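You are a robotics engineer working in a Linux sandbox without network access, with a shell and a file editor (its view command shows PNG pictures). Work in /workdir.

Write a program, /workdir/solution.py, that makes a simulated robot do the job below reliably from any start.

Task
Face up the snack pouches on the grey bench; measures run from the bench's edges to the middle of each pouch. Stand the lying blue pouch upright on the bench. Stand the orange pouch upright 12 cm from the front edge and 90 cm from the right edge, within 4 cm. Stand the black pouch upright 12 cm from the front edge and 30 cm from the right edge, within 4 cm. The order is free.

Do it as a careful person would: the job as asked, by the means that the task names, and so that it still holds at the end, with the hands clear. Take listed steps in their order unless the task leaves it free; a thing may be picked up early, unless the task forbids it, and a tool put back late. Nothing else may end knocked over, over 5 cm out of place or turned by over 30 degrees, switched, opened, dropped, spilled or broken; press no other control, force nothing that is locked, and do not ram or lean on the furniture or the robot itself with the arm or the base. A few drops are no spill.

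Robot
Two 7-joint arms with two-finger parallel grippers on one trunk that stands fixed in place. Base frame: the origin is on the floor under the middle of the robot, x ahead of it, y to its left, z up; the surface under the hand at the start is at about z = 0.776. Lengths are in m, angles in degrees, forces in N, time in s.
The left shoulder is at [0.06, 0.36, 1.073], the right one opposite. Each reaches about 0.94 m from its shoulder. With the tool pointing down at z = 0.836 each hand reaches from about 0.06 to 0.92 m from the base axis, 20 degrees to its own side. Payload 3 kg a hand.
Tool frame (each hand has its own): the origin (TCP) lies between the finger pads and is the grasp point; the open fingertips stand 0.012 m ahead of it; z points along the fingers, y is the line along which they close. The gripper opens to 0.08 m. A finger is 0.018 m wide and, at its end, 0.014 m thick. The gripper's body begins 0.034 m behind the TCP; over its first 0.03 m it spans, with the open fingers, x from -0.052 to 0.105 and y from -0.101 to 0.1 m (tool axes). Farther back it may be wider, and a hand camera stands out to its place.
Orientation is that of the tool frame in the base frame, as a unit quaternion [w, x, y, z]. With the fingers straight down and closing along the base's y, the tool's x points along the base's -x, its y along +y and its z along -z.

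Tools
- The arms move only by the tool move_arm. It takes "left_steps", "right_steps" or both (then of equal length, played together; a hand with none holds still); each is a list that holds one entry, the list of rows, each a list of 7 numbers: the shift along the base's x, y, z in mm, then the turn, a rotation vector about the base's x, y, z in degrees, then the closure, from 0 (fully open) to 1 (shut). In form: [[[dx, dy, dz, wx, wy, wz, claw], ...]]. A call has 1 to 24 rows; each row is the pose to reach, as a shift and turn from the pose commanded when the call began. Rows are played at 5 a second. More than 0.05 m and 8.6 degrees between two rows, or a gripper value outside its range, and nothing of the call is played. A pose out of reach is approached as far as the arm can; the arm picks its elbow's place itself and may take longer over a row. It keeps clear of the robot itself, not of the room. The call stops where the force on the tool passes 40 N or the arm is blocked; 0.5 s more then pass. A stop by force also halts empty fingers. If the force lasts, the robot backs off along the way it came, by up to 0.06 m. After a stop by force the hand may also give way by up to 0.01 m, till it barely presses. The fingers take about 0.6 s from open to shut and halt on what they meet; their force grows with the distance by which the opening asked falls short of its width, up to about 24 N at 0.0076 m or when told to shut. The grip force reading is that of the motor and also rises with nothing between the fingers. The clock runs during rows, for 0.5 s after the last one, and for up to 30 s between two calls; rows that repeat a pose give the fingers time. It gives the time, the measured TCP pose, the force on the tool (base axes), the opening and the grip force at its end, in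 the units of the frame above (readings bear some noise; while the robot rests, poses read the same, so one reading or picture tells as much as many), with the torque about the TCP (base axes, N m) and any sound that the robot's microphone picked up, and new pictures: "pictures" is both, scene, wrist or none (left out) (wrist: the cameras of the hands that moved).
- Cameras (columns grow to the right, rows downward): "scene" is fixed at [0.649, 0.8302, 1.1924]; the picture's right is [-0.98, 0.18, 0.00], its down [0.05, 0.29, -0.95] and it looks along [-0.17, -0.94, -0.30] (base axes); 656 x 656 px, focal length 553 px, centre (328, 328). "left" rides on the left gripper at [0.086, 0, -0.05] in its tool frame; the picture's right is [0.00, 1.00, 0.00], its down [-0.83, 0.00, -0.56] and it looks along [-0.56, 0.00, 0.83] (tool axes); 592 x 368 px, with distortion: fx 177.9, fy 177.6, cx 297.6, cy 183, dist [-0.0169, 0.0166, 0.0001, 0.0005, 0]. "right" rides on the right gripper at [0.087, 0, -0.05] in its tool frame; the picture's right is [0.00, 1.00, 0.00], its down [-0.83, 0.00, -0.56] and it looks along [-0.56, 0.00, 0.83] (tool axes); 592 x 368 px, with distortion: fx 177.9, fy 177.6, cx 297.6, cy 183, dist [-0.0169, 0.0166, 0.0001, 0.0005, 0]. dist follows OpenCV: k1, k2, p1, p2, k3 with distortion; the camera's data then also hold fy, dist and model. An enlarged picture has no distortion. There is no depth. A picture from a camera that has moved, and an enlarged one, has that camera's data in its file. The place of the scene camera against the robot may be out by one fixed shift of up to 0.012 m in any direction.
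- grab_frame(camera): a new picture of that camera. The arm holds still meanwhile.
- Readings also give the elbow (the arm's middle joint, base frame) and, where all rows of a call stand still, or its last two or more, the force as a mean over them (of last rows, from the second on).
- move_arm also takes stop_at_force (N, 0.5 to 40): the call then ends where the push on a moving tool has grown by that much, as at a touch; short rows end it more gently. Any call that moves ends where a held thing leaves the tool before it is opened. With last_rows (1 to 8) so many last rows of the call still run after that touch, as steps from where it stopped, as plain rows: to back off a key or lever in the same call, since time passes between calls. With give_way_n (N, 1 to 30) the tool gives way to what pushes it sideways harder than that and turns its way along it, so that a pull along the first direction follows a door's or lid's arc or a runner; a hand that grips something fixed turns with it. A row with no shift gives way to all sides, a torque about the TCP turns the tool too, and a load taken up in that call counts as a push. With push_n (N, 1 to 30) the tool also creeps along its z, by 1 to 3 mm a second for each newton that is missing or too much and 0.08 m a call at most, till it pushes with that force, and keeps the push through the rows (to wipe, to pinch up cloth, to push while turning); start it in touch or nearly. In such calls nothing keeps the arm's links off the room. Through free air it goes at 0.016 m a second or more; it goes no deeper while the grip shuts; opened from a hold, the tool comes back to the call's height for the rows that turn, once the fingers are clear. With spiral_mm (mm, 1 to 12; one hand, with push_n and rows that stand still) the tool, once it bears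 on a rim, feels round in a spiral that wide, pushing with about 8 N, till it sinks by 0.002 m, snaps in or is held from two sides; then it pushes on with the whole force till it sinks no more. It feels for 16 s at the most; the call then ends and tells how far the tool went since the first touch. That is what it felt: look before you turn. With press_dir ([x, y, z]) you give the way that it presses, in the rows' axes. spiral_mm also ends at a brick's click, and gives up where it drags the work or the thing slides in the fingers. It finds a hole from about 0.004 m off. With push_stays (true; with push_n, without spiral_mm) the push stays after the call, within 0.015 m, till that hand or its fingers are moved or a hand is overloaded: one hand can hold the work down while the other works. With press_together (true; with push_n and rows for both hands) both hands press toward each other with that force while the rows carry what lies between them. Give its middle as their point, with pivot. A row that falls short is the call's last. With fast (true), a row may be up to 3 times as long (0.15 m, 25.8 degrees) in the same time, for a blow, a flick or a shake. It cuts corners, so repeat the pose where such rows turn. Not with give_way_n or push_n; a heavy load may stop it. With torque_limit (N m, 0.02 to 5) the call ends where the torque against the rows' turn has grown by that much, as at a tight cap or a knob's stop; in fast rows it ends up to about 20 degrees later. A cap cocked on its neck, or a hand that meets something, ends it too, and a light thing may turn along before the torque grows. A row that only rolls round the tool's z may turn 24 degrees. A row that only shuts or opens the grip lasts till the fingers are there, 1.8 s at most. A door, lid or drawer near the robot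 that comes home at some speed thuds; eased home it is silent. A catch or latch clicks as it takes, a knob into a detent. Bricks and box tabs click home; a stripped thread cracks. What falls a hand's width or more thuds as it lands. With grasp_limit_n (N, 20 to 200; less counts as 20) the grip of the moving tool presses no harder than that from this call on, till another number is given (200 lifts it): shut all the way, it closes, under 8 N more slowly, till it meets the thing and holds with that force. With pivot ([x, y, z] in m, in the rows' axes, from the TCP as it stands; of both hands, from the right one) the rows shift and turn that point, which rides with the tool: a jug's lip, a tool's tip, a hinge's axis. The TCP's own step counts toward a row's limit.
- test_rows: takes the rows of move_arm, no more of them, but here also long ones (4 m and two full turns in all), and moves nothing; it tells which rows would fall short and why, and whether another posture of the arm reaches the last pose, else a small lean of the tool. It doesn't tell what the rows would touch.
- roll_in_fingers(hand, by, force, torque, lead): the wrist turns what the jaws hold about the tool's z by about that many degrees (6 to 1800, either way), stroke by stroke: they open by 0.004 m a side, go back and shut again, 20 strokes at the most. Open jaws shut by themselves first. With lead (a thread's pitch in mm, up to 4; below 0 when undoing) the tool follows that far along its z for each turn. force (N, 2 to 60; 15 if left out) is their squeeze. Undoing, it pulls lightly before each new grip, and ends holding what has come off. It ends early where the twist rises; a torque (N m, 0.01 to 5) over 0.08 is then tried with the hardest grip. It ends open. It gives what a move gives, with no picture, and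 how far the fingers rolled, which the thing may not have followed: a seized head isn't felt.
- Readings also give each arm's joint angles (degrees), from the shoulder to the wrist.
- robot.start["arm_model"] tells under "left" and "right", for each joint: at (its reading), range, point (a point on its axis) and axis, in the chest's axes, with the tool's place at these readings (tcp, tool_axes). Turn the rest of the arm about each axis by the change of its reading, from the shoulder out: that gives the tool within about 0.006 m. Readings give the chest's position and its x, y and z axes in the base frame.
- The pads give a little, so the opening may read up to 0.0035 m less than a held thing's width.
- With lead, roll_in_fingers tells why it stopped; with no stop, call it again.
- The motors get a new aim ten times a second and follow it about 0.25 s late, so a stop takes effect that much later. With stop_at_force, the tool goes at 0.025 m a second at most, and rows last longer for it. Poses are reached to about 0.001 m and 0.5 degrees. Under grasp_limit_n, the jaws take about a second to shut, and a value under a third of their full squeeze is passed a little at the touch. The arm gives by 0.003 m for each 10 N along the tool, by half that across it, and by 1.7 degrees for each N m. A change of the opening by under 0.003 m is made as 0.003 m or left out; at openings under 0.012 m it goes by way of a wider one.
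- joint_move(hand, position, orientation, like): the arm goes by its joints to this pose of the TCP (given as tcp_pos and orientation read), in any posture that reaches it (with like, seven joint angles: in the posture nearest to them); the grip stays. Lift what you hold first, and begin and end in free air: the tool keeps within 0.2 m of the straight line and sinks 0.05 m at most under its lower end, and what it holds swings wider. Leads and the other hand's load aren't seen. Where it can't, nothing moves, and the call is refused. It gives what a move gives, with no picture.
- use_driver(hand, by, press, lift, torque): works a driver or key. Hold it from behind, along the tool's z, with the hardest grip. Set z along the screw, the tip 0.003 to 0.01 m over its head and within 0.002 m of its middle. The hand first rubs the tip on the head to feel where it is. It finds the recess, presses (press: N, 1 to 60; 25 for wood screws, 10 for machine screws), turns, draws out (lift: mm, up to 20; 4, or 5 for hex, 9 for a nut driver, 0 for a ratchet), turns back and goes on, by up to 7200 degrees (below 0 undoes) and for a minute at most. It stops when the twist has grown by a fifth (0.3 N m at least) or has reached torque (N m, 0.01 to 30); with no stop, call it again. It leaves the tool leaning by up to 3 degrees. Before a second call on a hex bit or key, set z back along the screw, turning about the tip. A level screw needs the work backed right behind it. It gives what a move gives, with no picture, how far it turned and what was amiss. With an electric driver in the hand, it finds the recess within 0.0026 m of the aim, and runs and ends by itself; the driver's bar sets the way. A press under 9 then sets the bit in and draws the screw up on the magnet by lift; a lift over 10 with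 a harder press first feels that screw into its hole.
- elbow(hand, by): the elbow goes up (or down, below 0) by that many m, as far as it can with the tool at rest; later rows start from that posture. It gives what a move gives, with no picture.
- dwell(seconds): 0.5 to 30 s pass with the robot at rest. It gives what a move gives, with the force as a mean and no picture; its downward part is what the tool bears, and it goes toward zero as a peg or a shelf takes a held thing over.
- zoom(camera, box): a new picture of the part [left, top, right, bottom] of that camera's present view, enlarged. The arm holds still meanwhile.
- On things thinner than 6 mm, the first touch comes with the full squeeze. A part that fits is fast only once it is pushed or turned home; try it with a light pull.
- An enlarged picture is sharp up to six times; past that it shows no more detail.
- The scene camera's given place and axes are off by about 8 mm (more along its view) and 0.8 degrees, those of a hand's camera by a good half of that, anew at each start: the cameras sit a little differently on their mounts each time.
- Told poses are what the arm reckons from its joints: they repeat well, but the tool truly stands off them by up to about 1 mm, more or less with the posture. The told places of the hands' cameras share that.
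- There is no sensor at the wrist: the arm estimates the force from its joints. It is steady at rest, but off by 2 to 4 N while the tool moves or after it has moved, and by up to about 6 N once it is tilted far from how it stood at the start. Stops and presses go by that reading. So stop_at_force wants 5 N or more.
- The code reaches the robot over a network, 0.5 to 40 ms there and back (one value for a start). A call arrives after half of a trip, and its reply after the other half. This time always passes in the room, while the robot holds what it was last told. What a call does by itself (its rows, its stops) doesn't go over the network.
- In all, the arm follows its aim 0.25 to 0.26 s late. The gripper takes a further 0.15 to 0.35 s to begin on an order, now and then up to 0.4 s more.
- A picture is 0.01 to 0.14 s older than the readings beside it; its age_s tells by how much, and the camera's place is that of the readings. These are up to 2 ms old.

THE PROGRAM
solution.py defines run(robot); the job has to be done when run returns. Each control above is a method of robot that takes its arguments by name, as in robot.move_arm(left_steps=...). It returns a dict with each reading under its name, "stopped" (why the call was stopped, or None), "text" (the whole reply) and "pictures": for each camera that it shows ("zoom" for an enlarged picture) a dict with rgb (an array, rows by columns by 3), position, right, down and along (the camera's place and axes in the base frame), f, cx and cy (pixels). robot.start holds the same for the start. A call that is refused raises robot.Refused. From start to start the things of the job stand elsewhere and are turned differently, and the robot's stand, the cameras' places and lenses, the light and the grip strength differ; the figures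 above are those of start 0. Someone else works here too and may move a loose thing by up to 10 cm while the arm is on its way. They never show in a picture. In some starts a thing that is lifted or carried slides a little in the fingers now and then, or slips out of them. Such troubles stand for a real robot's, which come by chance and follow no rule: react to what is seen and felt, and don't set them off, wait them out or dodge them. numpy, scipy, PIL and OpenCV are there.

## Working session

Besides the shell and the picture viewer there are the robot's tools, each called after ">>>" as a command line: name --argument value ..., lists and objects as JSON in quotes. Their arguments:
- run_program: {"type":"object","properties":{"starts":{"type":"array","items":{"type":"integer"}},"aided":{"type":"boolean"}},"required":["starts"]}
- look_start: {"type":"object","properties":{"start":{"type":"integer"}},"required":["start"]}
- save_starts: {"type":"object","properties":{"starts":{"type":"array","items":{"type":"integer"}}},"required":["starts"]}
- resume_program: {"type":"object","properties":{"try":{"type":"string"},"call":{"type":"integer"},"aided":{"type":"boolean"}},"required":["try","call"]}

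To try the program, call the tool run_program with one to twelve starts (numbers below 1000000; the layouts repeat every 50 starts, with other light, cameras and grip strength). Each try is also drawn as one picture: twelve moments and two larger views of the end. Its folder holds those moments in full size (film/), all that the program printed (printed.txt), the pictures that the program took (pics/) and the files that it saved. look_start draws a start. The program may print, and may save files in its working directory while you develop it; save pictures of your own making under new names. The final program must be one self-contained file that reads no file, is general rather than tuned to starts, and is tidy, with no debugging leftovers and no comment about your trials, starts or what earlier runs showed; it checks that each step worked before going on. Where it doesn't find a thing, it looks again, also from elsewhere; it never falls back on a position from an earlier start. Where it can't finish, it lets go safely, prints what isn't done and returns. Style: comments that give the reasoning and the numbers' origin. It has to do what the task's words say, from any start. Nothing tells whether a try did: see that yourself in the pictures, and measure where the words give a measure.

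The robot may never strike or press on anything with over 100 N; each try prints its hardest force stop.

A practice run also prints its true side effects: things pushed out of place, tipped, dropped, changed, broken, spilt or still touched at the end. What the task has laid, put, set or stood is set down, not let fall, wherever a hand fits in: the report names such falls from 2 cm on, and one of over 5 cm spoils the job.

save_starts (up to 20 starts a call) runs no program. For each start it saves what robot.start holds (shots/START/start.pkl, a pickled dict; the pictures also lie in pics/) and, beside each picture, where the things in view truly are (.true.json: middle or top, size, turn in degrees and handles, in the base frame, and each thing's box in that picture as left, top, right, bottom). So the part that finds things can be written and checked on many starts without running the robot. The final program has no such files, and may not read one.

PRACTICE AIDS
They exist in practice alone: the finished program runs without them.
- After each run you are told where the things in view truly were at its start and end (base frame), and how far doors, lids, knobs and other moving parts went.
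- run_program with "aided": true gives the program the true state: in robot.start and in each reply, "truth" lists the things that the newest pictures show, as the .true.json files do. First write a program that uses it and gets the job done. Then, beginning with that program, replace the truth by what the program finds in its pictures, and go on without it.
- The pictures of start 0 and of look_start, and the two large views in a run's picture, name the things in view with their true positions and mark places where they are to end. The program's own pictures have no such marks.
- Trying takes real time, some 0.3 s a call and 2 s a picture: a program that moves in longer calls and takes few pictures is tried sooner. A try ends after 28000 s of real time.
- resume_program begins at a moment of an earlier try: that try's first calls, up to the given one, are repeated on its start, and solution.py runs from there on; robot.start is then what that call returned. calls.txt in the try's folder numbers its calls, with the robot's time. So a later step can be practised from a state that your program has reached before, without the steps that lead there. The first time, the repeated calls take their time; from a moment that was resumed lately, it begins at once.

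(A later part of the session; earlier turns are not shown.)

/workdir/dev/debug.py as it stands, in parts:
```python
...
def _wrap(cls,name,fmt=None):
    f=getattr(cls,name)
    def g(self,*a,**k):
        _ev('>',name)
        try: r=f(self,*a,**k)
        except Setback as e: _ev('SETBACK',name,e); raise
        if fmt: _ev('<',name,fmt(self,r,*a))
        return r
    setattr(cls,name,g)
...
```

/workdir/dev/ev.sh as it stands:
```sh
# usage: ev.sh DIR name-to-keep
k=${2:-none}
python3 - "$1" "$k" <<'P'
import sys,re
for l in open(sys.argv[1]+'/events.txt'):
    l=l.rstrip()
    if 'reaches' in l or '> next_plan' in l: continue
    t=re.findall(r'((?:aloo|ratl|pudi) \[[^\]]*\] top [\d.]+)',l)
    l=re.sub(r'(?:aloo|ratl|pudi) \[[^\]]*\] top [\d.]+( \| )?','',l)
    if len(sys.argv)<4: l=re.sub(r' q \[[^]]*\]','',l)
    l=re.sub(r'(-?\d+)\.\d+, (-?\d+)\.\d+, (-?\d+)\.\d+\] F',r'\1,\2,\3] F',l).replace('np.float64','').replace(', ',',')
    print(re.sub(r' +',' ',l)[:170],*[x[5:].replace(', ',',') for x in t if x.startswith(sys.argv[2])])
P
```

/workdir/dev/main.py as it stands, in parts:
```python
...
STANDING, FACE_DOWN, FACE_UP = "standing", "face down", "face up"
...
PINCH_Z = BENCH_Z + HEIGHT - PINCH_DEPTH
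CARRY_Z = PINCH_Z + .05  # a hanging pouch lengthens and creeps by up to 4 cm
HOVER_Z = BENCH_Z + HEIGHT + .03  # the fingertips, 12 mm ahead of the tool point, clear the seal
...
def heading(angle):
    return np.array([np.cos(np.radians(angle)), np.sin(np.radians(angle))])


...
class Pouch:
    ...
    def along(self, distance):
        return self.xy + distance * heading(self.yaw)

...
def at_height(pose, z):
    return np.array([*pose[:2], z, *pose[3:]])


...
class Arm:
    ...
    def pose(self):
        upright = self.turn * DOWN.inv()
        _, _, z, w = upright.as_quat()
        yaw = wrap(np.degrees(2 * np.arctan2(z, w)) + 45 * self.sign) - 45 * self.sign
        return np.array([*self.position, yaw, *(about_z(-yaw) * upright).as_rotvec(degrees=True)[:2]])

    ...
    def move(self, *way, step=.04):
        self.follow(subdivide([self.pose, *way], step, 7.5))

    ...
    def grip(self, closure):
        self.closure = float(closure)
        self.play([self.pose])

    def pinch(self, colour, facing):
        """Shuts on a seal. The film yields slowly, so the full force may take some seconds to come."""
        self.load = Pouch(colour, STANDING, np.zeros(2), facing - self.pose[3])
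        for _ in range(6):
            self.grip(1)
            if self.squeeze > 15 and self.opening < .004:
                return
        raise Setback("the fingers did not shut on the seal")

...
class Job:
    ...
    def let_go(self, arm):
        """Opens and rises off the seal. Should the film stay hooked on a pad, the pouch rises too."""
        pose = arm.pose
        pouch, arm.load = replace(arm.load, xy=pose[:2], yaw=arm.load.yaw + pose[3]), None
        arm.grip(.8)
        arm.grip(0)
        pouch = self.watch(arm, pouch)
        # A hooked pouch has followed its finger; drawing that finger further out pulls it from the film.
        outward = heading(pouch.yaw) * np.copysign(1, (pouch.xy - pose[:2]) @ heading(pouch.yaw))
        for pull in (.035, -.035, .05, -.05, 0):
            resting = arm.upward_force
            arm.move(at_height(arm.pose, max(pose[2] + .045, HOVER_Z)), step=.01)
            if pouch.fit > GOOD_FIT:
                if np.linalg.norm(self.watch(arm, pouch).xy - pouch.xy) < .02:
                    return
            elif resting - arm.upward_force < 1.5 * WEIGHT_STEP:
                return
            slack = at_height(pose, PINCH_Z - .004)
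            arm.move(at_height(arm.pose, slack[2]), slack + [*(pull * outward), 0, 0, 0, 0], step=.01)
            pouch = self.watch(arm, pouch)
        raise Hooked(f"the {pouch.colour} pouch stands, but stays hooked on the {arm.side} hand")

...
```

>>> run_program --starts '[2]' --aided true

```text
start 2: the program crashed; ended at 33 s after 18 calls; force stops 0; side effects: ratlami is still touched; picture: runs/015_start2/film.png
truly, at the start (base frame, m): aloo sev pouch middle [0.549, 0.08, 0.814], turned -90.0 degrees; filling bench top [0.75, 0.36, 0.776], turned -90.0 degrees; ratlami sev pouch middle [0.713, 0.31, 0.917], turned 178.0 degrees; pudina mix pouch middle [0.727, -0.144, 0.917], turned 19.0 degrees; vanilla round pack middle [0.47, 0.65, 0.798], turned -90.0 degrees; lid middle [0.675, 0.565, 0.835], turned -88.0 degrees
truly, at the end (base frame, m): aloo sev pouch middle [0.549, 0.08, 0.814], turned -90.0 degrees; filling bench top [0.75, 0.36, 0.776], turned -90.0 degrees; ratlami sev pouch middle [0.473, 0.417, 0.958]; pudina mix pouch middle [0.727, -0.144, 0.917], turned 19.0 degrees; lid middle [0.675, 0.565, 0.835], turned -88.0 degrees; vanilla round pack middle [0.47, 0.65, 0.798], turned -90.0 degrees; food box middle [0.675, 0.565, 0.806], turned -88.0 degrees
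truly, parts that move: print key slides from 0 (shut) to 3 (open) mm: -0 at the start, -0 to -0 on the way, -0 at the end
Traceback (most recent call last):
  File "solution.py", line 740, in run
    job.work()
    ~~~~~~~~^^
  File "solution.py", line 719, in work
    (self.carry if plan.pouch.state == STANDING else self.stand_up)(plan)
    ~~~~~~~~~~~~~~~~~~~~~~~~~~~~~~~~~~~~~~~~~~~~~~~~~~~~~~~~~~~~~~~^^^^^^
  File "solution.py", line 781, in g
    try: r=f(self,*a,**k)
           ~^^^^^^^^^^^^^
  File "solution.py", line 633, in carry
    self.set_down(arm)
    ~~~~~~~~~~~~~^^^^^
  File "solution.py", line 781, in g
    try: r=f(self,*a,**k)
           ~^^^^^^^^^^^^^
TypeError: Job.set_down() takes 1 positional argument but 2 were given
```

```bash
cd /workdir; python3 - <<'P'
d=open('dev/debug.py').read()
d=d.replace("    f=getattr(cls,name)\n","    f=getattr(cls,name)\n    if isinstance(cls.__dict__[name],staticmethod): f=(lambda f0:lambda self,*a,**k:f0(*a,**k))(f)\n")
open('dev/debug.py','w').write(d)
P
cat dev/main.py dev/debug.py > solution.py; wc -l dev/main.py dev/main_v1.py; grep -n "^def \|^class \|    def " dev/main.py | awk '{print $3}' | cut -d'(' -f1 | sort | uniq -d; bash dev/ev.sh runs/015_start2 ratl
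```

```text
  748 dev/main.py
  701 dev/main_v1.py
 1449 total

__init__
pouch,
 0.0 l [0.399,0.346,1.119,-0,0,0] F [0.0,0.0,0.0] w 0.0799 0.2  [0.713,0.31,0.917] top 1.059
 0.0 r [0.596,-0.14,1.154,-0,0,-0] F [0.0,0.0,0.0] w 0.0799 0.1  [0.713,0.31,0.917] top 1.059
 0.0 > find_corner
 2.9 l [0.4,0.24,1.33,0,0,-8] F [3.2,-0.2,-1.2] w 0.0799 0.0  [0.713,0.31,0.917] top 1.059
 5.4 r [0.399,-0.24,1.33,-0,0,-8] F [0.8,-0.1,0.1] w 0.0799 0.1  [0.713,0.31,0.917] top 1.059
 5.4 look 0 left  [0.713,0.31,0.917] top 1.059
 5.4 look 1 right  [0.713,0.31,0.917] top 1.059
 5.4 < find_corner [ 0.35293227 -0.48720944]
 5.4 > survey
 7.6 l [0.3,0.24,1.319,-0,-0,-15] F [2.2,-1.2,-1.7] w 0.0799 0.1  [0.713,0.31,0.917] top 1.059
 8.7 r [0.301,-0.24,1.319,0,-0,-16] F [1.3,-0.4,1.2] w 0.0799 0.0  [0.713,0.31,0.917] top 1.059
 8.7 look 2 left  [0.713,0.31,0.917] top 1.059
 8.7 look 3 right  [0.713,0.31,0.917] top 1.059
 8.7 find orange standing [0.711,0.303] 86 b 0 fit 0.75 sc 0.048
 8.7 find blue face down [0.551,0.077] -180 b 0 fit 0.67 sc 0.117
 8.7 find black standing [0.735,-0.145] -67 b 0.012 fit 0.72 sc 0.057
 8.7 < next_plan ('left','orange',(0.708),(-3.05),[0.711,0.303,1.028,-4.217,0.0,-0.0],[0.473,0.413,1.078,90.0,0.0,-0.0])
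 8.7 > carry
 17.3 l [0.71,0.303,1.09,-4,-0,0] F [1.5,0.3,1.8] w 0.0799 0.0  [0.713,0.31,0.917] top 1.059
 17.3 > confirm
 17.3 > watch
 17.3 look 4 right  [0.713,0.31,0.917] top 1.059
 17.3 < watch orange standing [0.705,0.293] 87 b 0.012 fit 0.71 sc 0.034
 20.9 l [0.711,0.302,1.028,-4,0,0] F [2.4,-0.8,1.4] w 0.0799 0.0  [0.713,0.31,0.917] top 1.059
 20.9 > confirm
 20.9 > watch
 20.9 look 5 right  [0.713,0.31,0.917] top 1.059
 20.9 < watch orange standing [0.705,0.295] 87 b 0 fit 0.61 sc 0.029
 20.9 > pinch
 22.9 l [0.712,0.303,1.028,-4,0,-0] F [1.1,0.9,0.1] w 0.0015 22.1  [0.713,0.307,0.917] top 1.061
 24.2 l [0.71,0.303,1.078,-4,-0,0] F [3.7,0.1,-3.9] w 0.0015 21.6  [0.714,0.305,0.957] top 1.1
 28.6 l [0.473,0.413,1.078,-4,-0,-0] F [2.6,0.0,-3.8] w 0.0013 21.9  [0.479,0.412,0.959] top 1.106
 32.9 l [0.473,0.413,1.078,90,0,-0] F [2.0,0.3,-3.8] w 0.0014 21.8  [0.473,0.417,0.958] top 1.103
 32.9 > set_down
```

>>> run_program --starts '[2]' --aided true

```text
start 2: the program ran to its end; ended at 177 s after 102 calls; force stops 0; side effects: none; picture: runs/016_start2/film.png
truly, at the start (base frame, m): aloo sev pouch middle [0.549, 0.08, 0.814], turned -90.0 degrees; filling bench top [0.75, 0.36, 0.776], turned -90.0 degrees; ratlami sev pouch middle [0.713, 0.31, 0.917], turned 178.0 degrees; pudina mix pouch middle [0.727, -0.144, 0.917], turned 19.0 degrees; vanilla round pack middle [0.47, 0.65, 0.798], turned -90.0 degrees; lid middle [0.675, 0.565, 0.835], turned -88.0 degrees
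truly, at the end (base frame, m): aloo sev pouch middle [0.591, 0.12, 0.916]; filling bench top [0.75, 0.36, 0.776], turned -90.0 degrees; ratlami sev pouch middle [0.473, 0.419, 0.917]; pudina mix pouch middle [0.467, -0.18, 0.917]
truly, parts that move: print key slides from 0 (shut) to 3 (open) mm: -0 at the start, -0 to -0 on the way, -0 at the end
Looking again: the fingers did not shut on the seal
Done: the orange pouch is standing, 12.9 cm from the front edge and 90.2 cm from the right edge.
Done: the blue pouch is standing, 24.4 cm from the front edge and 60.5 cm from the right edge.
Done: the black pouch is standing, 11.9 cm from the front edge and 30.9 cm from the right edge.
```

```bash
cd /workdir; bash dev/ev.sh runs/016_start2 aloo q | sed -n '/> set_down/,$p' | cut -c1-200
```

```text
 33.2 > set_down
 33.9 l [0.473,0.413,1.073,89,0,-0] F [1.9,0.6,-4.0] w 0.0013 22.4  [0.549,0.08,0.814] top 0.852
 34.6 l [0.472,0.413,1.069,89,0,-0] F [2.9,0.3,-3.9] w 0.0013 22.3  [0.549,0.08,0.814] top 0.852
 35.4 l [0.472,0.413,1.064,89,0,-0] F [1.5,0.4,-3.3] w 0.0013 22.2  [0.549,0.08,0.814] top 0.852
 36.1 l [0.473,0.412,1.057,90,0,-0] F [2.4,-0.3,-2.3] w 0.0013 21.8  [0.549,0.08,0.814] top 0.852
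 36.8 l [0.473,0.413,1.054,89,-0,-0] F [3.1,0.0,-2.6] w 0.0013 22.1  [0.549,0.08,0.814] top 0.852
 37.5 l [0.473,0.413,1.049,89,0,-0] F [3.4,0.6,-1.8] w 0.0013 21.8  [0.549,0.08,0.814] top 0.852
 38.2 l [0.472,0.413,1.043,89,0,-0] F [2.2,-1.3,-0.2] w 0.0014 21.9  [0.549,0.08,0.814] top 0.852
 39.0 l [0.472,0.413,1.038,90,0,-0] F [2.9,-0.1,1.8] w 0.0014 21.9  [0.549,0.08,0.814] top 0.852
 39.0 > let_go
 40.5 l [0.472,0.413,1.039,90,0,-0] F [3.2,0.5,0.7] w 0.0164 0.1  [0.549,0.08,0.814] top 0.852
 42.0 l [0.472,0.413,1.039,90,0,-0] F [3.1,0.5,0.8] w 0.0797 0.1  [0.549,0.08,0.814] top 0.852
 42.0 > watch
 42.0 look 6 right  [0.549,0.08,0.814] top 0.852
 42.0 < watch orange standing [0.474,0.415] -177 b 0 fit 0.47 sc 0.012
 44.3 l [0.473,0.413,1.087,90,0,-0] F [3.5,-1.3,0.5] w 0.0797 0.0  [0.549,0.08,0.814] top 0.852
 44.3 > watch
 44.3 look 7 right  [0.549,0.08,0.814] top 0.852
 44.3 < watch orange standing [0.474,0.413] -175 b 0.012 fit 0.50 sc 0.012
 44.3 > survey
 49.3 l [0.3,0.24,1.32,-0,0,-15] F [2.7,0.6,2.6] w 0.0797 0.0  [0.549,0.08,0.814] top 0.852
 49.3 look 8 left  [0.549,0.08,0.814] top 0.852
 49.3 look 9 right  [0.549,0.08,0.814] top 0.852
 49.3 find orange standing [0.482,0.415] -180 b 0 fit 0.63 sc 0.068
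 49.3 find blue face down [0.551,0.077] -180 b 0 fit 0.67 sc 0.116
 49.3 find black standing [0.737,-0.147] -69 b 0.012 fit 0.77 sc 0.059
 49.3 < next_plan ('right','blue',(0.469),(-0.55),[0.591,0.077,0.852,90.0,-0.0,-0.0],[0.616,0.113,1.04,90.0,-0.0,0.0])
 49.3 > stand_up
 59.2 r [0.491,0.077,1.141,90,0,-0] F [0.2,-0.7,0.9] w 0.056 0.0  [0.549,0.08,0.814] top 0.852
 61.1 r [0.491,0.078,0.922,90,-0,-0] F [-0.6,0.4,0.5] w 0.056 0.0  [0.549,0.08,0.814] top 0.852
 61.1 look 10 right  [0.549,0.08,0.814] top 0.852
 61.1 find blue face down [0.55,0.073] 179 b 0 fit 0.86 sc 0.737
 63.3 r [0.591,0.072,0.877,88,-0,0] F [-0.4,-0.6,1.9] w 0.056 0.1  [0.549,0.08,0.814] top 0.852
 65.2 r [0.591,0.072,0.856,88,-0,-0] F [0.1,-0.6,3.8] w 0.0561 0.4 stopped in row 3 (right hand): the force on the tool changed by as much as was asked; the  [0.547,0.08,0.8] top 0.848
 65.2 look 11 right  [0.547,0.08,0.8] top 0.848
 65.2 find blue face down [0.558,0.076] -180 b 0 fit 0.46 sc 0.505
 69.2 r [0.474,0.115,0.855,90,0,0] F [3.6,-1.8,3.3] w 0.0566 0.9  [0.435,0.118,0.799] top 0.85
 70.7 r [0.377,0.114,0.922,90,0,-0] F [0.2,-0.3,0.0] w 0.056 0.0  [0.435,0.117,0.799] top 0.848
 70.7 look 12 right  [0.435,0.117,0.799] top 0.848
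 70.7 find blue face down [0.431,0.109] -179 b 0 fit 0.77 sc 0.675
 74.3 r [0.272,0.105,0.792,91,-55,-0] F [0.8,0.0,1.0] w 0.056 0.1  [0.435,0.117,0.799] top 0.848
 76.8 r [0.32,0.107,0.788,91,-54,-0] F [0.2,-0.1,0.6] w 0.056 0.1  [0.435,0.117,0.799] top 0.848
 76.8 > pinch
 82.3 r [0.321,0.107,0.788,91,-54,-0] F [-0.1,-0.1,1.7] w 0.0018 2.4  [0.436,0.117,0.801] top 0.848
 83.1 r [0.32,0.107,0.788,91,-54,-0] F [-0.4,0.1,1.3] w 0.002 2.7  [0.436,0.117,0.801] top 0.848
 83.8 r [0.32,0.107,0.788,91,-54,-0] F [-0.7,0.2,1.3] w 0.0021 2.5  [0.436,0.116,0.8] top 0.848
 84.5 r [0.32,0.107,0.788,91,-54,-0] F [-0.6,0.2,1.2] w 0.0021 2.2  [0.436,0.116,0.8] top 0.848
 85.2 r [0.32,0.107,0.788,91,-54,-0] F [-0.8,0.2,1.2] w 0.0021 2.9  [0.436,0.116,0.8] top 0.848
 86.0 r [0.32,0.107,0.788,91,-54,-0] F [-0.7,0.3,1.2] w 0.0021 3.3  [0.436,0.116,0.8] top 0.848
 86.0 SETBACK pinch the fingers did not shut on the seal
 86.0 SETBACK stand_up the fingers did not shut on the seal
 86.0 > recover
 87.5 r [0.321,0.107,0.788,91,-54,-0] F [0.7,-0.6,0.1] w 0.0799 0.0  [0.435,0.117,0.8] top 0.848
 87.5 > survey
 92.8 r [0.439,-0.247,1.25,63,-0,-4] F [1.5,0.3,1.2] w 0.0799 0.1  [0.435,0.117,0.8] top 0.848
 95.2 r [0.299,-0.24,1.32,0,0,-16] F [-0.1,-1.0,0.0] w 0.0799 0.1  [0.435,0.117,0.8] top 0.848
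 95.2 look 13 left  [0.435,0.117,0.8] top 0.848
 95.2 look 14 right  [0.435,0.117,0.8] top 0.848
 95.2 find orange standing [0.482,0.415] 180 b 0 fit 0.63 sc 0.068
 95.2 find blue face down [0.436,0.114] -179 b 0 fit 0.70 sc 0.144
 95.2 find black standing [0.737,-0.147] -67 b 0.012 fit 0.75 sc 0.059
 95.2 < next_plan ('right','blue',(0.474),(-0.35),[0.476,0.115,0.852,91.352,-0.0,0.0],[0.616,0.083,1.04,90.0,-0.0,0.0])
 95.2 > stand_up
 106.7 r [0.376,0.113,1.139,91,-0,0] F [1.1,-1.1,2.0] w 0.056 0.1  [0.435,0.117,0.8] top 0.848
 108.6 r [0.376,0.112,0.923,91,-0,-0] F [-0.7,-1.2,1.7] w 0.056 0.0  [0.435,0.117,0.8] top 0.848
 108.6 look 15 right  [0.435,0.117,0.8] top 0.848
 108.6 find blue face down [0.431,0.109] -179 b 0 fit 0.80 sc 0.690
 112.1 r [0.271,0.106,0.794,91,-55,-0] F [0.2,-0.5,1.0] w 0.056 0.0  [0.435,0.117,0.8] top 0.848
 114.6 r [0.32,0.107,0.788,91,-54,0] F [-0.4,-0.5,0.9] w 0.056 0.1  [0.435,0.117,0.8] top 0.848
 114.6 > pinch
 115.9 r [0.32,0.107,0.788,91,-54,0] F [-1.0,-0.6,1.0] w 0.0018 21.7  [0.436,0.117,0.801] top 0.848
 120.5 r [0.609,0.113,1.04,91,-0,-0] F [-0.6,-0.2,1.7] w 0.0015 22.0  [0.608,0.12,0.917] top 1.064
 121.8 r [0.608,0.114,1.076,91,-0,0] F [1.3,0.2,-4.0] w 0.0017 21.7  [0.605,0.117,0.929] top 1.082
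 121.8 > set_down
 122.5 r [0.608,0.114,1.071,91,-0,0] F [0.2,-0.3,-1.8] w 0.0015 21.9  [0.609,0.12,0.923] top 1.077
 123.2 r [0.608,0.114,1.067,91,-0,-0] F [1.5,-0.1,-1.9] w 0.0015 21.6  [0.607,0.12,0.921] top 1.073
 124.0 r [0.609,0.114,1.062,90,0,-0] F [0.3,-1.4,-1.6] w 0.0015 22.0  [0.605,0.119,0.919] top 1.068
 124.7 r [0.608,0.114,1.056,91,-0,-0] F [1.3,0.0,0.7] w 0.0015 21.9  [0.604,0.118,0.918] top 1.062
 125.4 r [0.608,0.114,1.052,91,-0,0] F [0.6,0.3,1.7] w 0.0015 22.3  [0.604,0.119,0.917] top 1.061
 125.4 > let_go
 126.5 r [0.608,0.114,1.051,91,0,0] F [1.2,0.0,1.6] w 0.0155 0.1  [0.597,0.12,0.917] top 1.06
 128.5 r [0.608,0.114,1.051,91,0,0] F [1.1,0.0,1.6] w 0.0799 0.0  [0.591,0.12,0.916] top 1.057
 128.5 > watch
 128.5 look 16 left  [0.591,0.12,0.916] top 1.057
 128.5 < watch blue standing [0.596,0.118] -179 b 0.024 fit 0.45 sc 0.037
 130.5 r [0.608,0.113,1.097,91,0,0] F [1.1,0.5,0.7] w 0.0799 0.1  [0.591,0.12,0.916] top 1.057
 130.5 > watch
 130.5 look 17 left  [0.591,0.12,0.916] top 1.057
 130.5 < watch blue standing [0.598,0.122] -179 b 0.024 fit 0.54 sc 0.044
 130.5 > survey
 136.4 r [0.316,-0.241,1.313,6,-0,-14] F [1.9,-1.0,1.6] w 0.0799 0.0  [0.591,0.12,0.916] top 1.057
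 137.1 r [0.3,-0.24,1.32,0,-0,-15] F [1.2,-0.3,0.9] w 0.0799 0.1  [0.591,0.12,0.916] top 1.057
 137.1 look 18 left  [0.591,0.12,0.916] top 1.057
 137.1 look 19 right  [0.591,0.12,0.916] top 1.057
 137.1 find orange standing [0.482,0.415] 180 b 0 fit 0.64 sc 0.069
 137.1 find blue standing [0.597,0.116] -179 b 0.024 fit 0.54 sc 0.072
 137.1 find black standing [0.737,-0.147] -69 b 0.012 fit 0.77 sc 0.059
 137.1 < next_plan ('right','black',(0.216),(-1.05),[0.74,-0.153,1.028,21.486,-0.0,-0.0],[0.473,-0.187,1.078,-90.0,0.0,-0.0])
 137.1 > carry
 146.7 r [0.74,-0.153,1.089,21,0,-0] F [0.1,-0.1,1.1] w 0.0799 0.0  [0.591,0.12,0.916] top 1.057
 146.7 > confirm
 146.7 > watch
 146.7 look 20 left  [0.591,0.12,0.916] top 1.057
 146.7 < watch black standing [0.737,-0.147] -69 b 0.024 fit 0.79 sc 0.047
 150.3 r [0.74,-0.153,1.028,21,0,-0] F [0.5,-0.1,1.8] w 0.0799 0.1  [0.591,0.12,0.916] top 1.057
 150.3 > confirm
 150.3 > watch
 150.3 look 21 left  [0.591,0.12,0.916] top 1.057
 150.3 < watch black standing [0.735,-0.147] -70 b 0.012 fit 0.74 sc 0.042
 150.3 > pinch
 152.5 r [0.74,-0.153,1.027,21,0,-0] F [-0.6,0.3,1.0] w 0.0018 22.0  [0.591,0.12,0.916] top 1.057
 153.8 r [0.74,-0.154,1.078,21,0,0] F [0.1,-0.8,-4.7] w 0.0018 22.1  [0.591,0.12,0.916] top 1.057
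 158.3 r [0.473,-0.187,1.078,21,-0,0] F [0.2,0.3,-3.2] w 0.0018 21.8  [0.591,0.12,0.916] top 1.057
 163.4 r [0.473,-0.187,1.078,-89,0,0] F [0.9,0.4,-3.0] w 0.0018 21.5  [0.591,0.12,0.916] top 1.057
 163.4 > set_down
 164.2 r [0.473,-0.186,1.073,-89,0,-0] F [0.0,-0.5,-1.2] w 0.0018 21.7  [0.591,0.12,0.916] top 1.057
 164.9 r [0.474,-0.186,1.069,-90,0,0] F [0.4,-0.4,0.0] w 0.0018 22.6  [0.591,0.12,0.916] top 1.057
 165.6 r [0.473,-0.187,1.063,-89,0,0] F [-0.7,0.5,0.7] w 0.0018 22.7  [0.591,0.12,0.916] top 1.057
 166.3 r [0.473,-0.187,1.058,-90,-0,-0] F [1.6,-0.1,2.6] w 0.0018 22.2  [0.591,0.12,0.916] top 1.057
 167.0 r [0.474,-0.187,1.054,-89,0,-0] F [0.4,-0.5,2.1] w 0.0018 22.4  [0.591,0.12,0.916] top 1.057
 167.0 > let_go
 168.4 r [0.474,-0.187,1.054,-89,-0,-0] F [-0.2,-0.4,0.7] w 0.0158 0.2  [0.591,0.12,0.916] top 1.057
 169.9 r [0.474,-0.187,1.054,-89,-0,-0] F [0.0,-0.4,0.7] w 0.0799 0.0  [0.591,0.12,0.916] top 1.057
 169.9 > watch
 169.9 look 22 left  [0.591,0.12,0.916] top 1.057
 169.9 < watch black standing [0.478,-0.179] 177 b 0.012 fit 0.61 sc 0.028
 172.0 r [0.474,-0.186,1.098,-89,0,0] F [1.7,0.2,0.1] w 0.0799 0.0  [0.591,0.12,0.916] top 1.057
 172.0 > watch
 172.0 look 23 left  [0.591,0.12,0.916] top 1.057
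 172.0 < watch black standing [0.478,-0.179] 176 b 0.012 fit 0.61 sc 0.030
 172.0 > survey
 176.8 r [0.3,-0.241,1.319,0,0,-15] F [0.9,1.6,0.5] w 0.0799 0.0  [0.591,0.12,0.916] top 1.057
 176.8 look 24 left  [0.591,0.12,0.916] top 1.057
 176.8 look 25 right  [0.591,0.12,0.916] top 1.057
 176.8 find orange standing [0.482,0.415] 180 b 0 fit 0.64 sc 0.069
 176.8 find blue standing [0.597,0.118] -177 b 0.024 fit 0.52 sc 0.071
 176.8 find black standing [0.472,-0.178] 173 b 0.012 fit 0.50 sc 0.066
 176.8 < next_plan None
```

View /workdir/runs/016_start2/film.png

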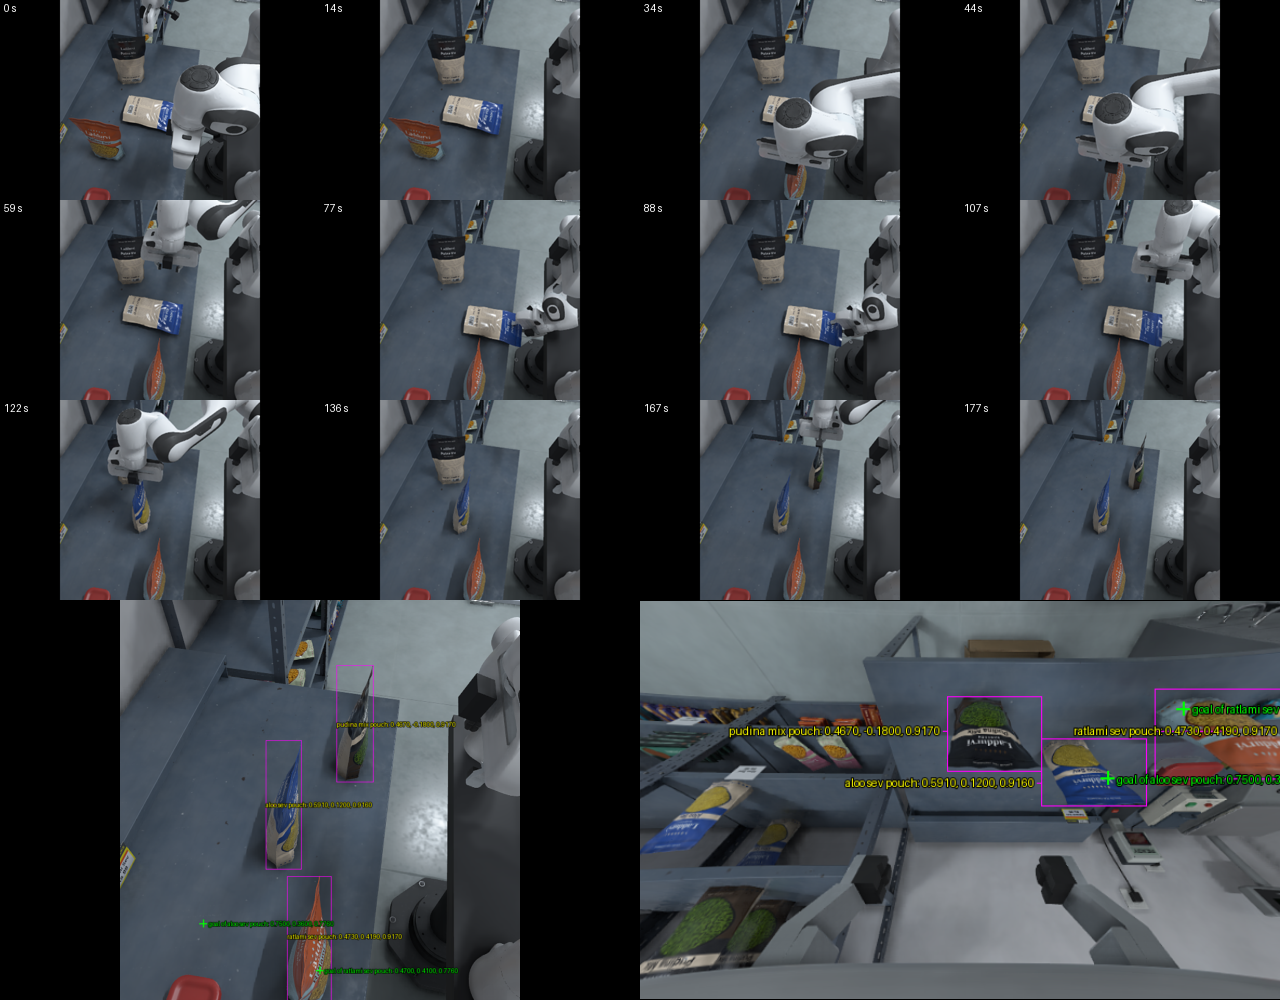

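```bash
cd /workdir; ls runs/016_start2 runs/016_start2/film; python3 - <<'P'
import cv2,glob,numpy as np
fs=sorted(glob.glob('/workdir/runs/016_start2/film/*'))
ims=[cv2.imread(f) for f in fs if f.endswith(('png','jpg'))]
print([i.shape for i in ims])
c=[cv2.resize(i[80:520,180:500],None,fx=1.5,fy=1.5,interpolation=cv2.INTER_CUBIC) for i in (ims[8],ims[9],ims[11])]
cv2.imwrite('dev/v.png',np.hstack(c))
P
```

```text
runs/016_start2:
calls.txt
events.txt
film
film.png
log.pkl
pics
printed.txt
solution.py

runs/016_start2/film:
00_0s.png
01_14s.png
02_34s.png
03_44s.png
04_59s.png
05_77s.png
06_88s.png
07_107s.png
08_122s.png
09_136s.png
10_167s.png
11_177s.png
[(400, 640, 3), (400, 640, 3), (400, 640, 3), (400, 640, 3), (400, 640, 3), (400, 640, 3), (400, 640, 3), (400, 640, 3), (400, 640, 3), (400, 640, 3), (400, 640, 3), (400, 640, 3)]
```

View /workdir/dev/v.png

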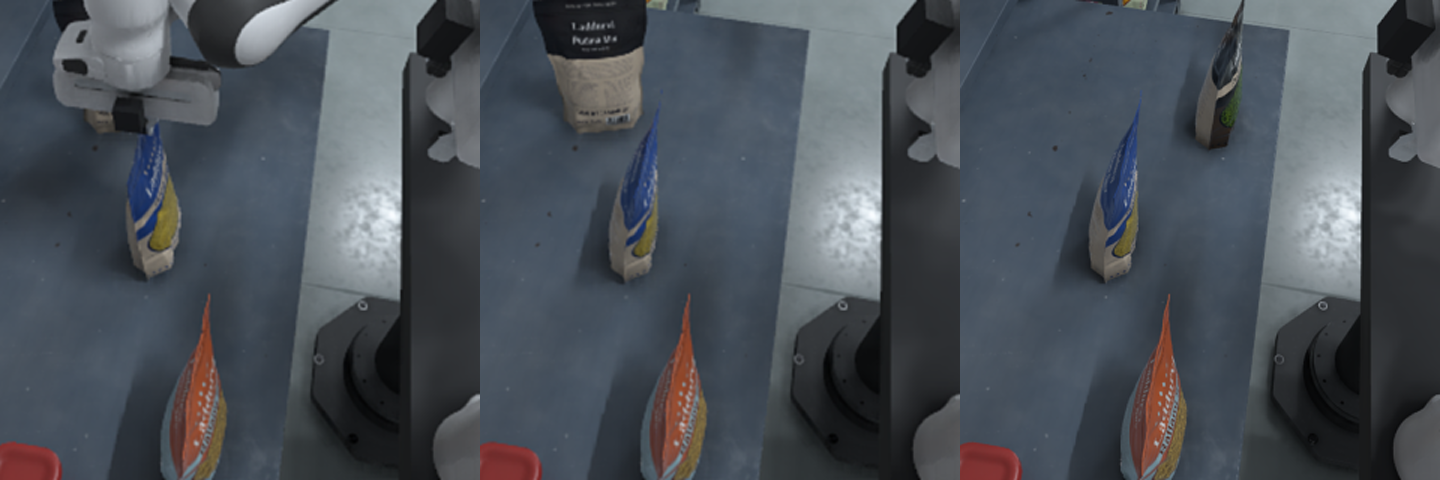

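```bash
cd /workdir; sed -n 38,50p runs/016_start2/calls.txt | cut -c1-260; python3 - <<'P'
s=open('dev/main.py').read()
def rep(a,b,n=1):
    global s
    assert s.count(a)==n,(s.count(a),a)
    s=s.replace(a,b)
rep('''        """Shuts on a seal. The film yields slowly, so the full force may take some seconds to come."""
        self.load = Pouch(colour, STANDING, np.zeros(2), facing - self.pose[3])
        for _ in range(6):
            self.grip(1)
            if self.squeeze > 15 and self.opening < .004:
                return
''','''        """Shuts on a seal. The jaws may halt on the soft film short of their force; then they start anew."""
        self.load = Pouch(colour, STANDING, np.zeros(2), facing - self.pose[3])
        for closure in (1, 1, .7, 1, 1, .5, 1, 1):
            self.grip(closure)
            if self.squeeze > 12 and self.opening < .004:
                return
''')
rep('''        # A hooked pouch has followed its finger; drawing that finger further out pulls it from the film.
        outward = heading(pouch.yaw) * np.copysign(1, (pouch.xy - pose[:2]) @ heading(pouch.yaw))
        for pull in (.035, -.035, .05, -.05, 0):
''','''        # The freed seal springs toward one finger, so the hand centres on it first.
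        aside = np.clip((pouch.along(pouch.bend) - pose[:2]) @ heading(pouch.yaw), -.03, .03)
        outward = np.array([*heading(pouch.yaw), 0, 0, 0, 0]) * np.copysign(1, aside)
        arm.move(pose + abs(aside) * outward, step=.01)
        for pull in (.04, -.035, .06, -.05, 0):
''')
rep('''            slack = at_height(pose, PINCH_Z - .004)
            arm.move(at_height(arm.pose, slack[2]), slack + [*(pull * outward), 0, 0, 0, 0], step=.01)
''','''            # With the film slack, drawing the finger away from it undoes the hook.
            slack = at_height(pose, PINCH_Z - .004)
            arm.move(at_height(arm.pose, slack[2]), slack + pull * outward, step=.01)
''')
rep("CARRY_Z = PINCH_Z + .05  # a hanging pouch lengthens and creeps by up to 4 cm","CARRY_Z = PINCH_Z + .054  # a hanging pouch stretches and creeps in the fingers, by up to 5 cm in all")
open('dev/main.py','w').write(s)
P
cat dev/main.py dev/debug.py > solution.py
```

```text
38 61.1 s grab_frame
39 63.3 s move_arm
40 65.2 s move_arm
41 65.2 s grab_frame
42 69.2 s move_arm
43 70.7 s move_arm
44 70.7 s grab_frame
45 74.3 s move_arm
46 76.8 s move_arm
47 82.3 s move_arm
48 83.1 s move_arm
49 83.8 s move_arm
50 84.5 s move_arm
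```

>>> run_program --starts '[3,5,9]' --aided true

```text
start 3: the program ran to its end; ended at 142 s after 93 calls; force stops 0; side effects: none; picture: runs/017_start3/film.png
truly, at the start (base frame, m): aloo sev pouch middle [0.649, 0.03, 0.814], turned -90.0 degrees; ratlami sev pouch middle [0.788, 0.256, 0.917], turned -55.0 degrees; pudina mix pouch middle [0.828, -0.232, 0.917], turned -131.0 degrees; lid middle [0.775, 0.515, 0.835], turned -88.0 degrees; vanilla round pack middle [0.57, 0.6, 0.798], turned -90.0 degrees; food box middle [0.775, 0.515, 0.806], turned -88.0 degrees
truly, at the end (base frame, m): aloo sev pouch middle [0.69, 0.085, 0.916]; filling bench top [0.85, 0.31, 0.776], turned -90.0 degrees; ratlami sev pouch middle [0.561, 0.375, 0.917]; pudina mix pouch middle [0.558, -0.231, 0.917]
truly, parts that move: print key slides from 0 (shut) to 3 (open) mm: -0 at the start, -0 to -0 on the way, -0 at the end
Looking again: the right hand fell short
Done: the orange pouch is standing, 11.9 cm from the front edge and 90.0 cm from the right edge.
Done: the blue pouch is standing, 24.7 cm from the front edge and 61.4 cm from the right edge.
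Done: the black pouch is standing, 11.7 cm from the front edge and 30.1 cm from the right edge.

start 5: the program ran to its end; ended at 146 s after 95 calls; force stops 0; side effects: none; picture: runs/017_start5/film.png
truly, at the start (base frame, m): aloo sev pouch middle [0.599, -0.02, 0.814], turned -90.0 degrees; filling bench top [0.8, 0.26, 0.776], turned -90.0 degrees; ratlami sev pouch middle [0.664, 0.248, 0.917], turned 148.0 degrees; pudina mix pouch middle [0.775, -0.49, 0.917], turned -18.0 degrees; lid middle [0.725, 0.465, 0.835], turned -88.0 degrees; food box middle [0.725, 0.465, 0.806], turned -88.0 degrees; vanilla round pack middle [0.52, 0.55, 0.798], turned -90.0 degrees
truly, at the end (base frame, m): aloo sev pouch middle [0.652, 0.018, 0.916]; filling bench top [0.8, 0.26, 0.776], turned -90.0 degrees; ratlami sev pouch middle [0.517, 0.311, 0.917]; pudina mix pouch middle [0.513, -0.293, 0.917]
truly, parts that move: print key slides from 0 (shut) to 3 (open) mm: -0 at the start, -0 to -0 on the way, -0 at the end
Done: the orange pouch is standing, 12.2 cm from the front edge and 89.3 cm from the right edge.
Done: the blue pouch is standing, 25.9 cm from the front edge and 60.3 cm from the right edge.
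Done: the black pouch is standing, 12.5 cm from the front edge and 28.4 cm from the right edge.

start 9: the program ran to its end; ended at 157 s after 96 calls; force stops 0; side effects: none; picture: runs/017_start9/film.png
truly, at the start (base frame, m): aloo sev pouch middle [0.649, 0.08, 0.814], turned -90.0 degrees; filling bench top [0.85, 0.36, 0.776], turned -90.0 degrees; ratlami sev pouch middle [0.755, 0.377, 0.917], turned -175.0 degrees; pudina mix pouch middle [0.843, -0.354, 0.917], turned -143.0 degrees; vanilla round pack middle [0.57, 0.65, 0.798], turned -90.0 degrees; lid middle [0.775, 0.565, 0.835], turned -88.0 degrees; food box middle [0.775, 0.565, 0.806], turned -88.0 degrees
truly, at the end (base frame, m): aloo sev pouch middle [0.691, 0.083, 0.916]; filling bench top [0.85, 0.36, 0.776], turned -90.0 degrees; ratlami sev pouch middle [0.567, 0.409, 0.917]; pudina mix pouch middle [0.559, -0.189, 0.917]
truly, parts that move: print key slides from 0 (shut) to 3 (open) mm: -0 at the start, -0 to -0 on the way, -0 at the end
Looking again: the right hand fell short
Done: the orange pouch is standing, 12.2 cm from the front edge and 88.9 cm from the right edge.
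Done: the blue pouch is standing, 24.9 cm from the front edge and 56.6 cm from the right edge.
Done: the black pouch is standing, 12.1 cm from the front edge and 29.4 cm from the right edge.
```

```bash
cd /workdir; for s in 3 9; do echo == $s; bash dev/ev.sh runs/017_start$s aloo | grep -B7 -A6 "SETBACK" | cut -c1-200;  grep -B3 "SETBACK" runs/017_start$s/events.txt | grep -o "q \[[^]]*\]"; done; for s in 3 5 9; do echo == $s; grep "next_plan (\|< watch\|find_corner \[" runs/017_start$s/events.txt | sed 's/np.float64//g' | cut -c1-200; done
```

```text
== 3
 71.6 find blue face down [0.528,0.064] -176 b 0 fit 0.78 sc 0.703
 75.1 r [0.367,0.052,0.787,94,-54,0] F [-1.2,-2.8,1.3] w 0.0562 0.1  [0.538,0.072,0.799] top 0.848
 77.6 r [0.418,0.056,0.789,94,-54,-0] F [-0.4,-3.0,2.8] w 0.0562 0.0  [0.538,0.072,0.799] top 0.848
 77.6 > pinch
 79.5 r [0.417,0.056,0.789,94,-54,-0] F [-0.7,-3.2,2.8] w 0.0014 28.6  [0.538,0.073,0.801] top 0.848
 84.1 r [0.705,0.077,1.04,94,-0,0] F [-0.7,-0.8,0.5] w 0.0018 29.5  [0.707,0.087,0.916] top 1.06
 85.2 r [0.704,0.077,1.066,94,-0,-0] F [-0.8,-0.9,-5.2] w 0.0014 28.7  [0.705,0.082,0.923] top 1.073
 85.2 SETBACK stand_up the right hand fell short
 85.2 > recover
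 85.2 > set_down
 86.0 r [0.704,0.076,1.062,94,0,-0] F [-0.1,-1.2,-3.3] w 0.0014 28.8  [0.705,0.085,0.921] top 1.069
 86.7 r [0.704,0.077,1.056,94,-0,-0] F [-0.1,-0.5,-3.2] w 0.0014 28.8  [0.704,0.085,0.919] top 1.064
 87.6 r [0.705,0.077,1.051,94,0,-0] F [-0.6,0.0,-1.7] w 0.0014 29.6  [0.703,0.085,0.917] top 1.061
 88.3 r [0.705,0.077,1.046,94,0,-0] F [-0.2,-0.9,-0.8] w 0.0014 29.3  [0.702,0.085,0.917] top 1.06
q [84, 34, -27, 128, -107, 33, 72]
q [38, 53, -8, 43, 6, 85, -62]
q [36, 61, -6, 23, 6, 96, -61]
== 9
 84.2 r [0.368,0.083,0.787,89,-54,0] F [-2.0,1.2,-1.4] w 0.0562 0.1  [0.532,0.084,0.799] top 0.848
 86.7 r [0.418,0.081,0.788,89,-54,-0] F [-1.7,2.6,0.3] w 0.0562 0.1  [0.532,0.084,0.799] top 0.848
 86.7 > pinch
 92.2 r [0.419,0.081,0.788,89,-55,-0] F [0.4,1.8,2.7] w 0.0068 2.4  [0.53,0.084,0.8] top 0.848
 93.4 r [0.419,0.081,0.789,89,-55,-0] F [0.5,1.7,2.5] w 0.0018 20.6  [0.529,0.084,0.8] top 0.848
 98.0 r [0.706,0.082,1.04,89,0,-0] F [-2.3,4.7,1.0] w 0.0 10.8  [0.703,0.081,0.917] top 1.064
 98.9 r [0.706,0.08,1.054,89,0,-0] F [-3.1,3.4,-4.3] w 0.0 16.2  [0.703,0.079,0.921] top 1.068
 98.9 SETBACK stand_up the right hand fell short
 98.9 > recover
 98.9 > set_down
 99.7 r [0.705,0.081,1.05,89,0,-0] F [-0.9,2.0,-2.6] w 0.0 13.5  [0.703,0.079,0.919] top 1.066
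 100.4 r [0.706,0.08,1.045,89,0,-0] F [-1.4,2.5,-0.5] w 0.0 15.5  [0.703,0.079,0.918] top 1.066
 101.2 r [0.705,0.08,1.04,89,0,0] F [-1.7,2.1,1.5] w 0.0 15.3  [0.701,0.079,0.917] top 1.063
 101.9 r [0.706,0.081,1.034,89,0,-0] F [-1.9,3.4,2.6] w 0.0 9.8  [0.702,0.08,0.916] top 1.061
q [98, 42, -40, 124, -90, 26, 66]
q [39, 55, -12, 39, 10, 87, -58]
q [37, 60, -10, 28, 9, 93, -57]
== 3
   5.6 < find_corner [ 0.44230289 -0.52675215]
   9.0 < next_plan ('left', 'orange', (0.723), (-2.96), [0.786, 0.257, 1.028, -55.703, 0.0, -0.0], [0.562, 0.373, 1.082, -90.0, 0.0, -0.0])
  18.3 < watch orange standing [0.782, 0.259] -146 b 0.012 fit 0.47 sc 0.026
  21.9 < watch orange standing [0.782, 0.257] -144 b 0.024 fit 0.39 sc 0.021
  41.7 < watch orange standing [0.557, 0.372] -170 b 0.012 fit 0.49 sc 0.019
  45.0 < watch orange standing [0.555, 0.372] -172 b 0 fit 0.55 sc 0.022
  49.8 < next_plan ('right', 'blue', (0.461), (-0.96), [0.682, 0.03, 0.852, 88.568, -0.0, -0.0], [0.705, 0.073, 1.04, 90.0, -0.0, 0.0])
  91.3 < watch blue standing [0.689, 0.087] -180 b 0.024 fit 0.42 sc 0.033
  94.7 < watch blue standing [0.691, 0.087] 179 b 0.024 fit 0.55 sc 0.042
 102.4 < next_plan ('right', 'black', (0.202), (-2.08), [0.816, -0.227, 1.028, 51.325, -0.0, -0.0], [0.562, -0.227, 1.082, 90.0, 0.0, -0.0])
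 111.8 < watch black standing [0.825, -0.236] 141 b 0 fit 0.72 sc 0.036
 115.4 < watch black standing [0.827, -0.236] 138 b 0.012 fit 0.66 sc 0.033
 133.9 < watch black standing [0.564, -0.229] -179 b 0.024 fit 0.63 sc 0.025
 137.1 < watch black standing [0.562, -0.231] 179 b 0.012 fit 0.61 sc 0.027
== 5
   5.4 < find_corner [ 0.39790042 -0.58287191]
   8.9 < next_plan ('left', 'orange', (0.752), (-2.11), [0.661, 0.249, 1.028, -34.297, 0.0, -0.0], [0.518, 0.317, 1.082, 90.0, 0.0, -0.0])
  17.2 < watch orange standing [0.657, 0.247] 59 b 0.012 fit 0.66 sc 0.045
  20.7 < watch orange standing [0.659, 0.249] 59 b 0 fit 0.55 sc 0.037
  42.5 < watch orange standing [0.518, 0.319] -176 b 0.012 fit 0.42 sc 0.015
  45.6 < watch orange standing [0.518, 0.317] -177 b 0 fit 0.47 sc 0.018
  50.2 < next_plan ('right', 'blue', (0.461), (-1.52), [0.636, -0.026, 0.852, 88.568, -0.0, -0.0], [0.661, 0.017, 1.04, 90.0, -0.0, 0.0])
  93.4 < watch blue standing [0.661, 0.012] -177 b 0.024 fit 0.45 sc 0.031
  96.6 < watch blue standing [0.655, 0.012] -176 b 0.012 fit 0.54 sc 0.039
 102.5 < next_plan ('right', 'black', (-0.005), (-3.43), [0.78, -0.504, 1.028, -11.539, 0.0, -0.0], [0.518, -0.283, 1.082, -90.0, 0.0, -0.0])
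 112.5 < watch black standing [0.801, -0.528] -97 b 0.024 fit 0.70 sc 0.022
 116.1 < watch black standing [0.797, -0.522] -97 b 0.024 fit 0.66 sc 0.021
 138.2 < watch black standing [0.522, -0.313] 174 b 0.024 fit 0.71 sc 0.026
 141.3 < watch black standing [0.52, -0.313] 173 b 0.012 fit 0.67 sc 0.027
== 9
   6.8 < find_corner [ 0.44738533 -0.4885263 ]
  10.4 < next_plan ('left', 'orange', (0.775), (-3.35), [0.75, 0.367, 1.028, -180.0, 0.0, 0.0], [0.567, 0.411, 1.082, -90.0, 0.0, 0.0])
  23.6 < watch orange standing [0.75, 0.353] 94 b 0.012 fit 0.72 sc 0.028
  27.1 < watch orange standing [0.754, 0.355] 96 b 0.012 fit 0.59 sc 0.022
  47.8 < watch orange standing [0.574, 0.396] 180 b 0.012 fit 0.47 sc 0.014
  50.7 < watch orange standing [0.574, 0.398] -179 b 0.012 fit 0.48 sc 0.015
  56.0 < next_plan ('right', 'blue', (0.469), (-0.57), [0.685, 0.075, 0.852, 90.0, -0.0, -0.0], [0.71, 0.081, 1.04, 90.0, -0.0, 0.0])
 104.3 < watch blue standing [0.676, 0.077] 180 b 0.024 fit 0.28 sc 0.022
 115.2 < next_plan ('right', 'black', (0.047), (-1.49), [0.84, -0.365, 1.028, 39.946, -5.137, -6.133], [0.567, -0.189, 1.082, 90.0, 0.0, -6.133])
 125.1 < watch black standing [0.832, -0.363] 131 b 0 fit 0.70 sc 0.034
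 128.5 < watch black standing [0.832, -0.363] 129 b 0.012 fit 0.64 sc 0.030
 149.1 < watch black standing [0.562, -0.193] 177 b 0.024 fit 0.60 sc 0.029
 152.1 < watch black standing [0.562, -0.193] 177 b 0.024 fit 0.67 sc 0.032
```

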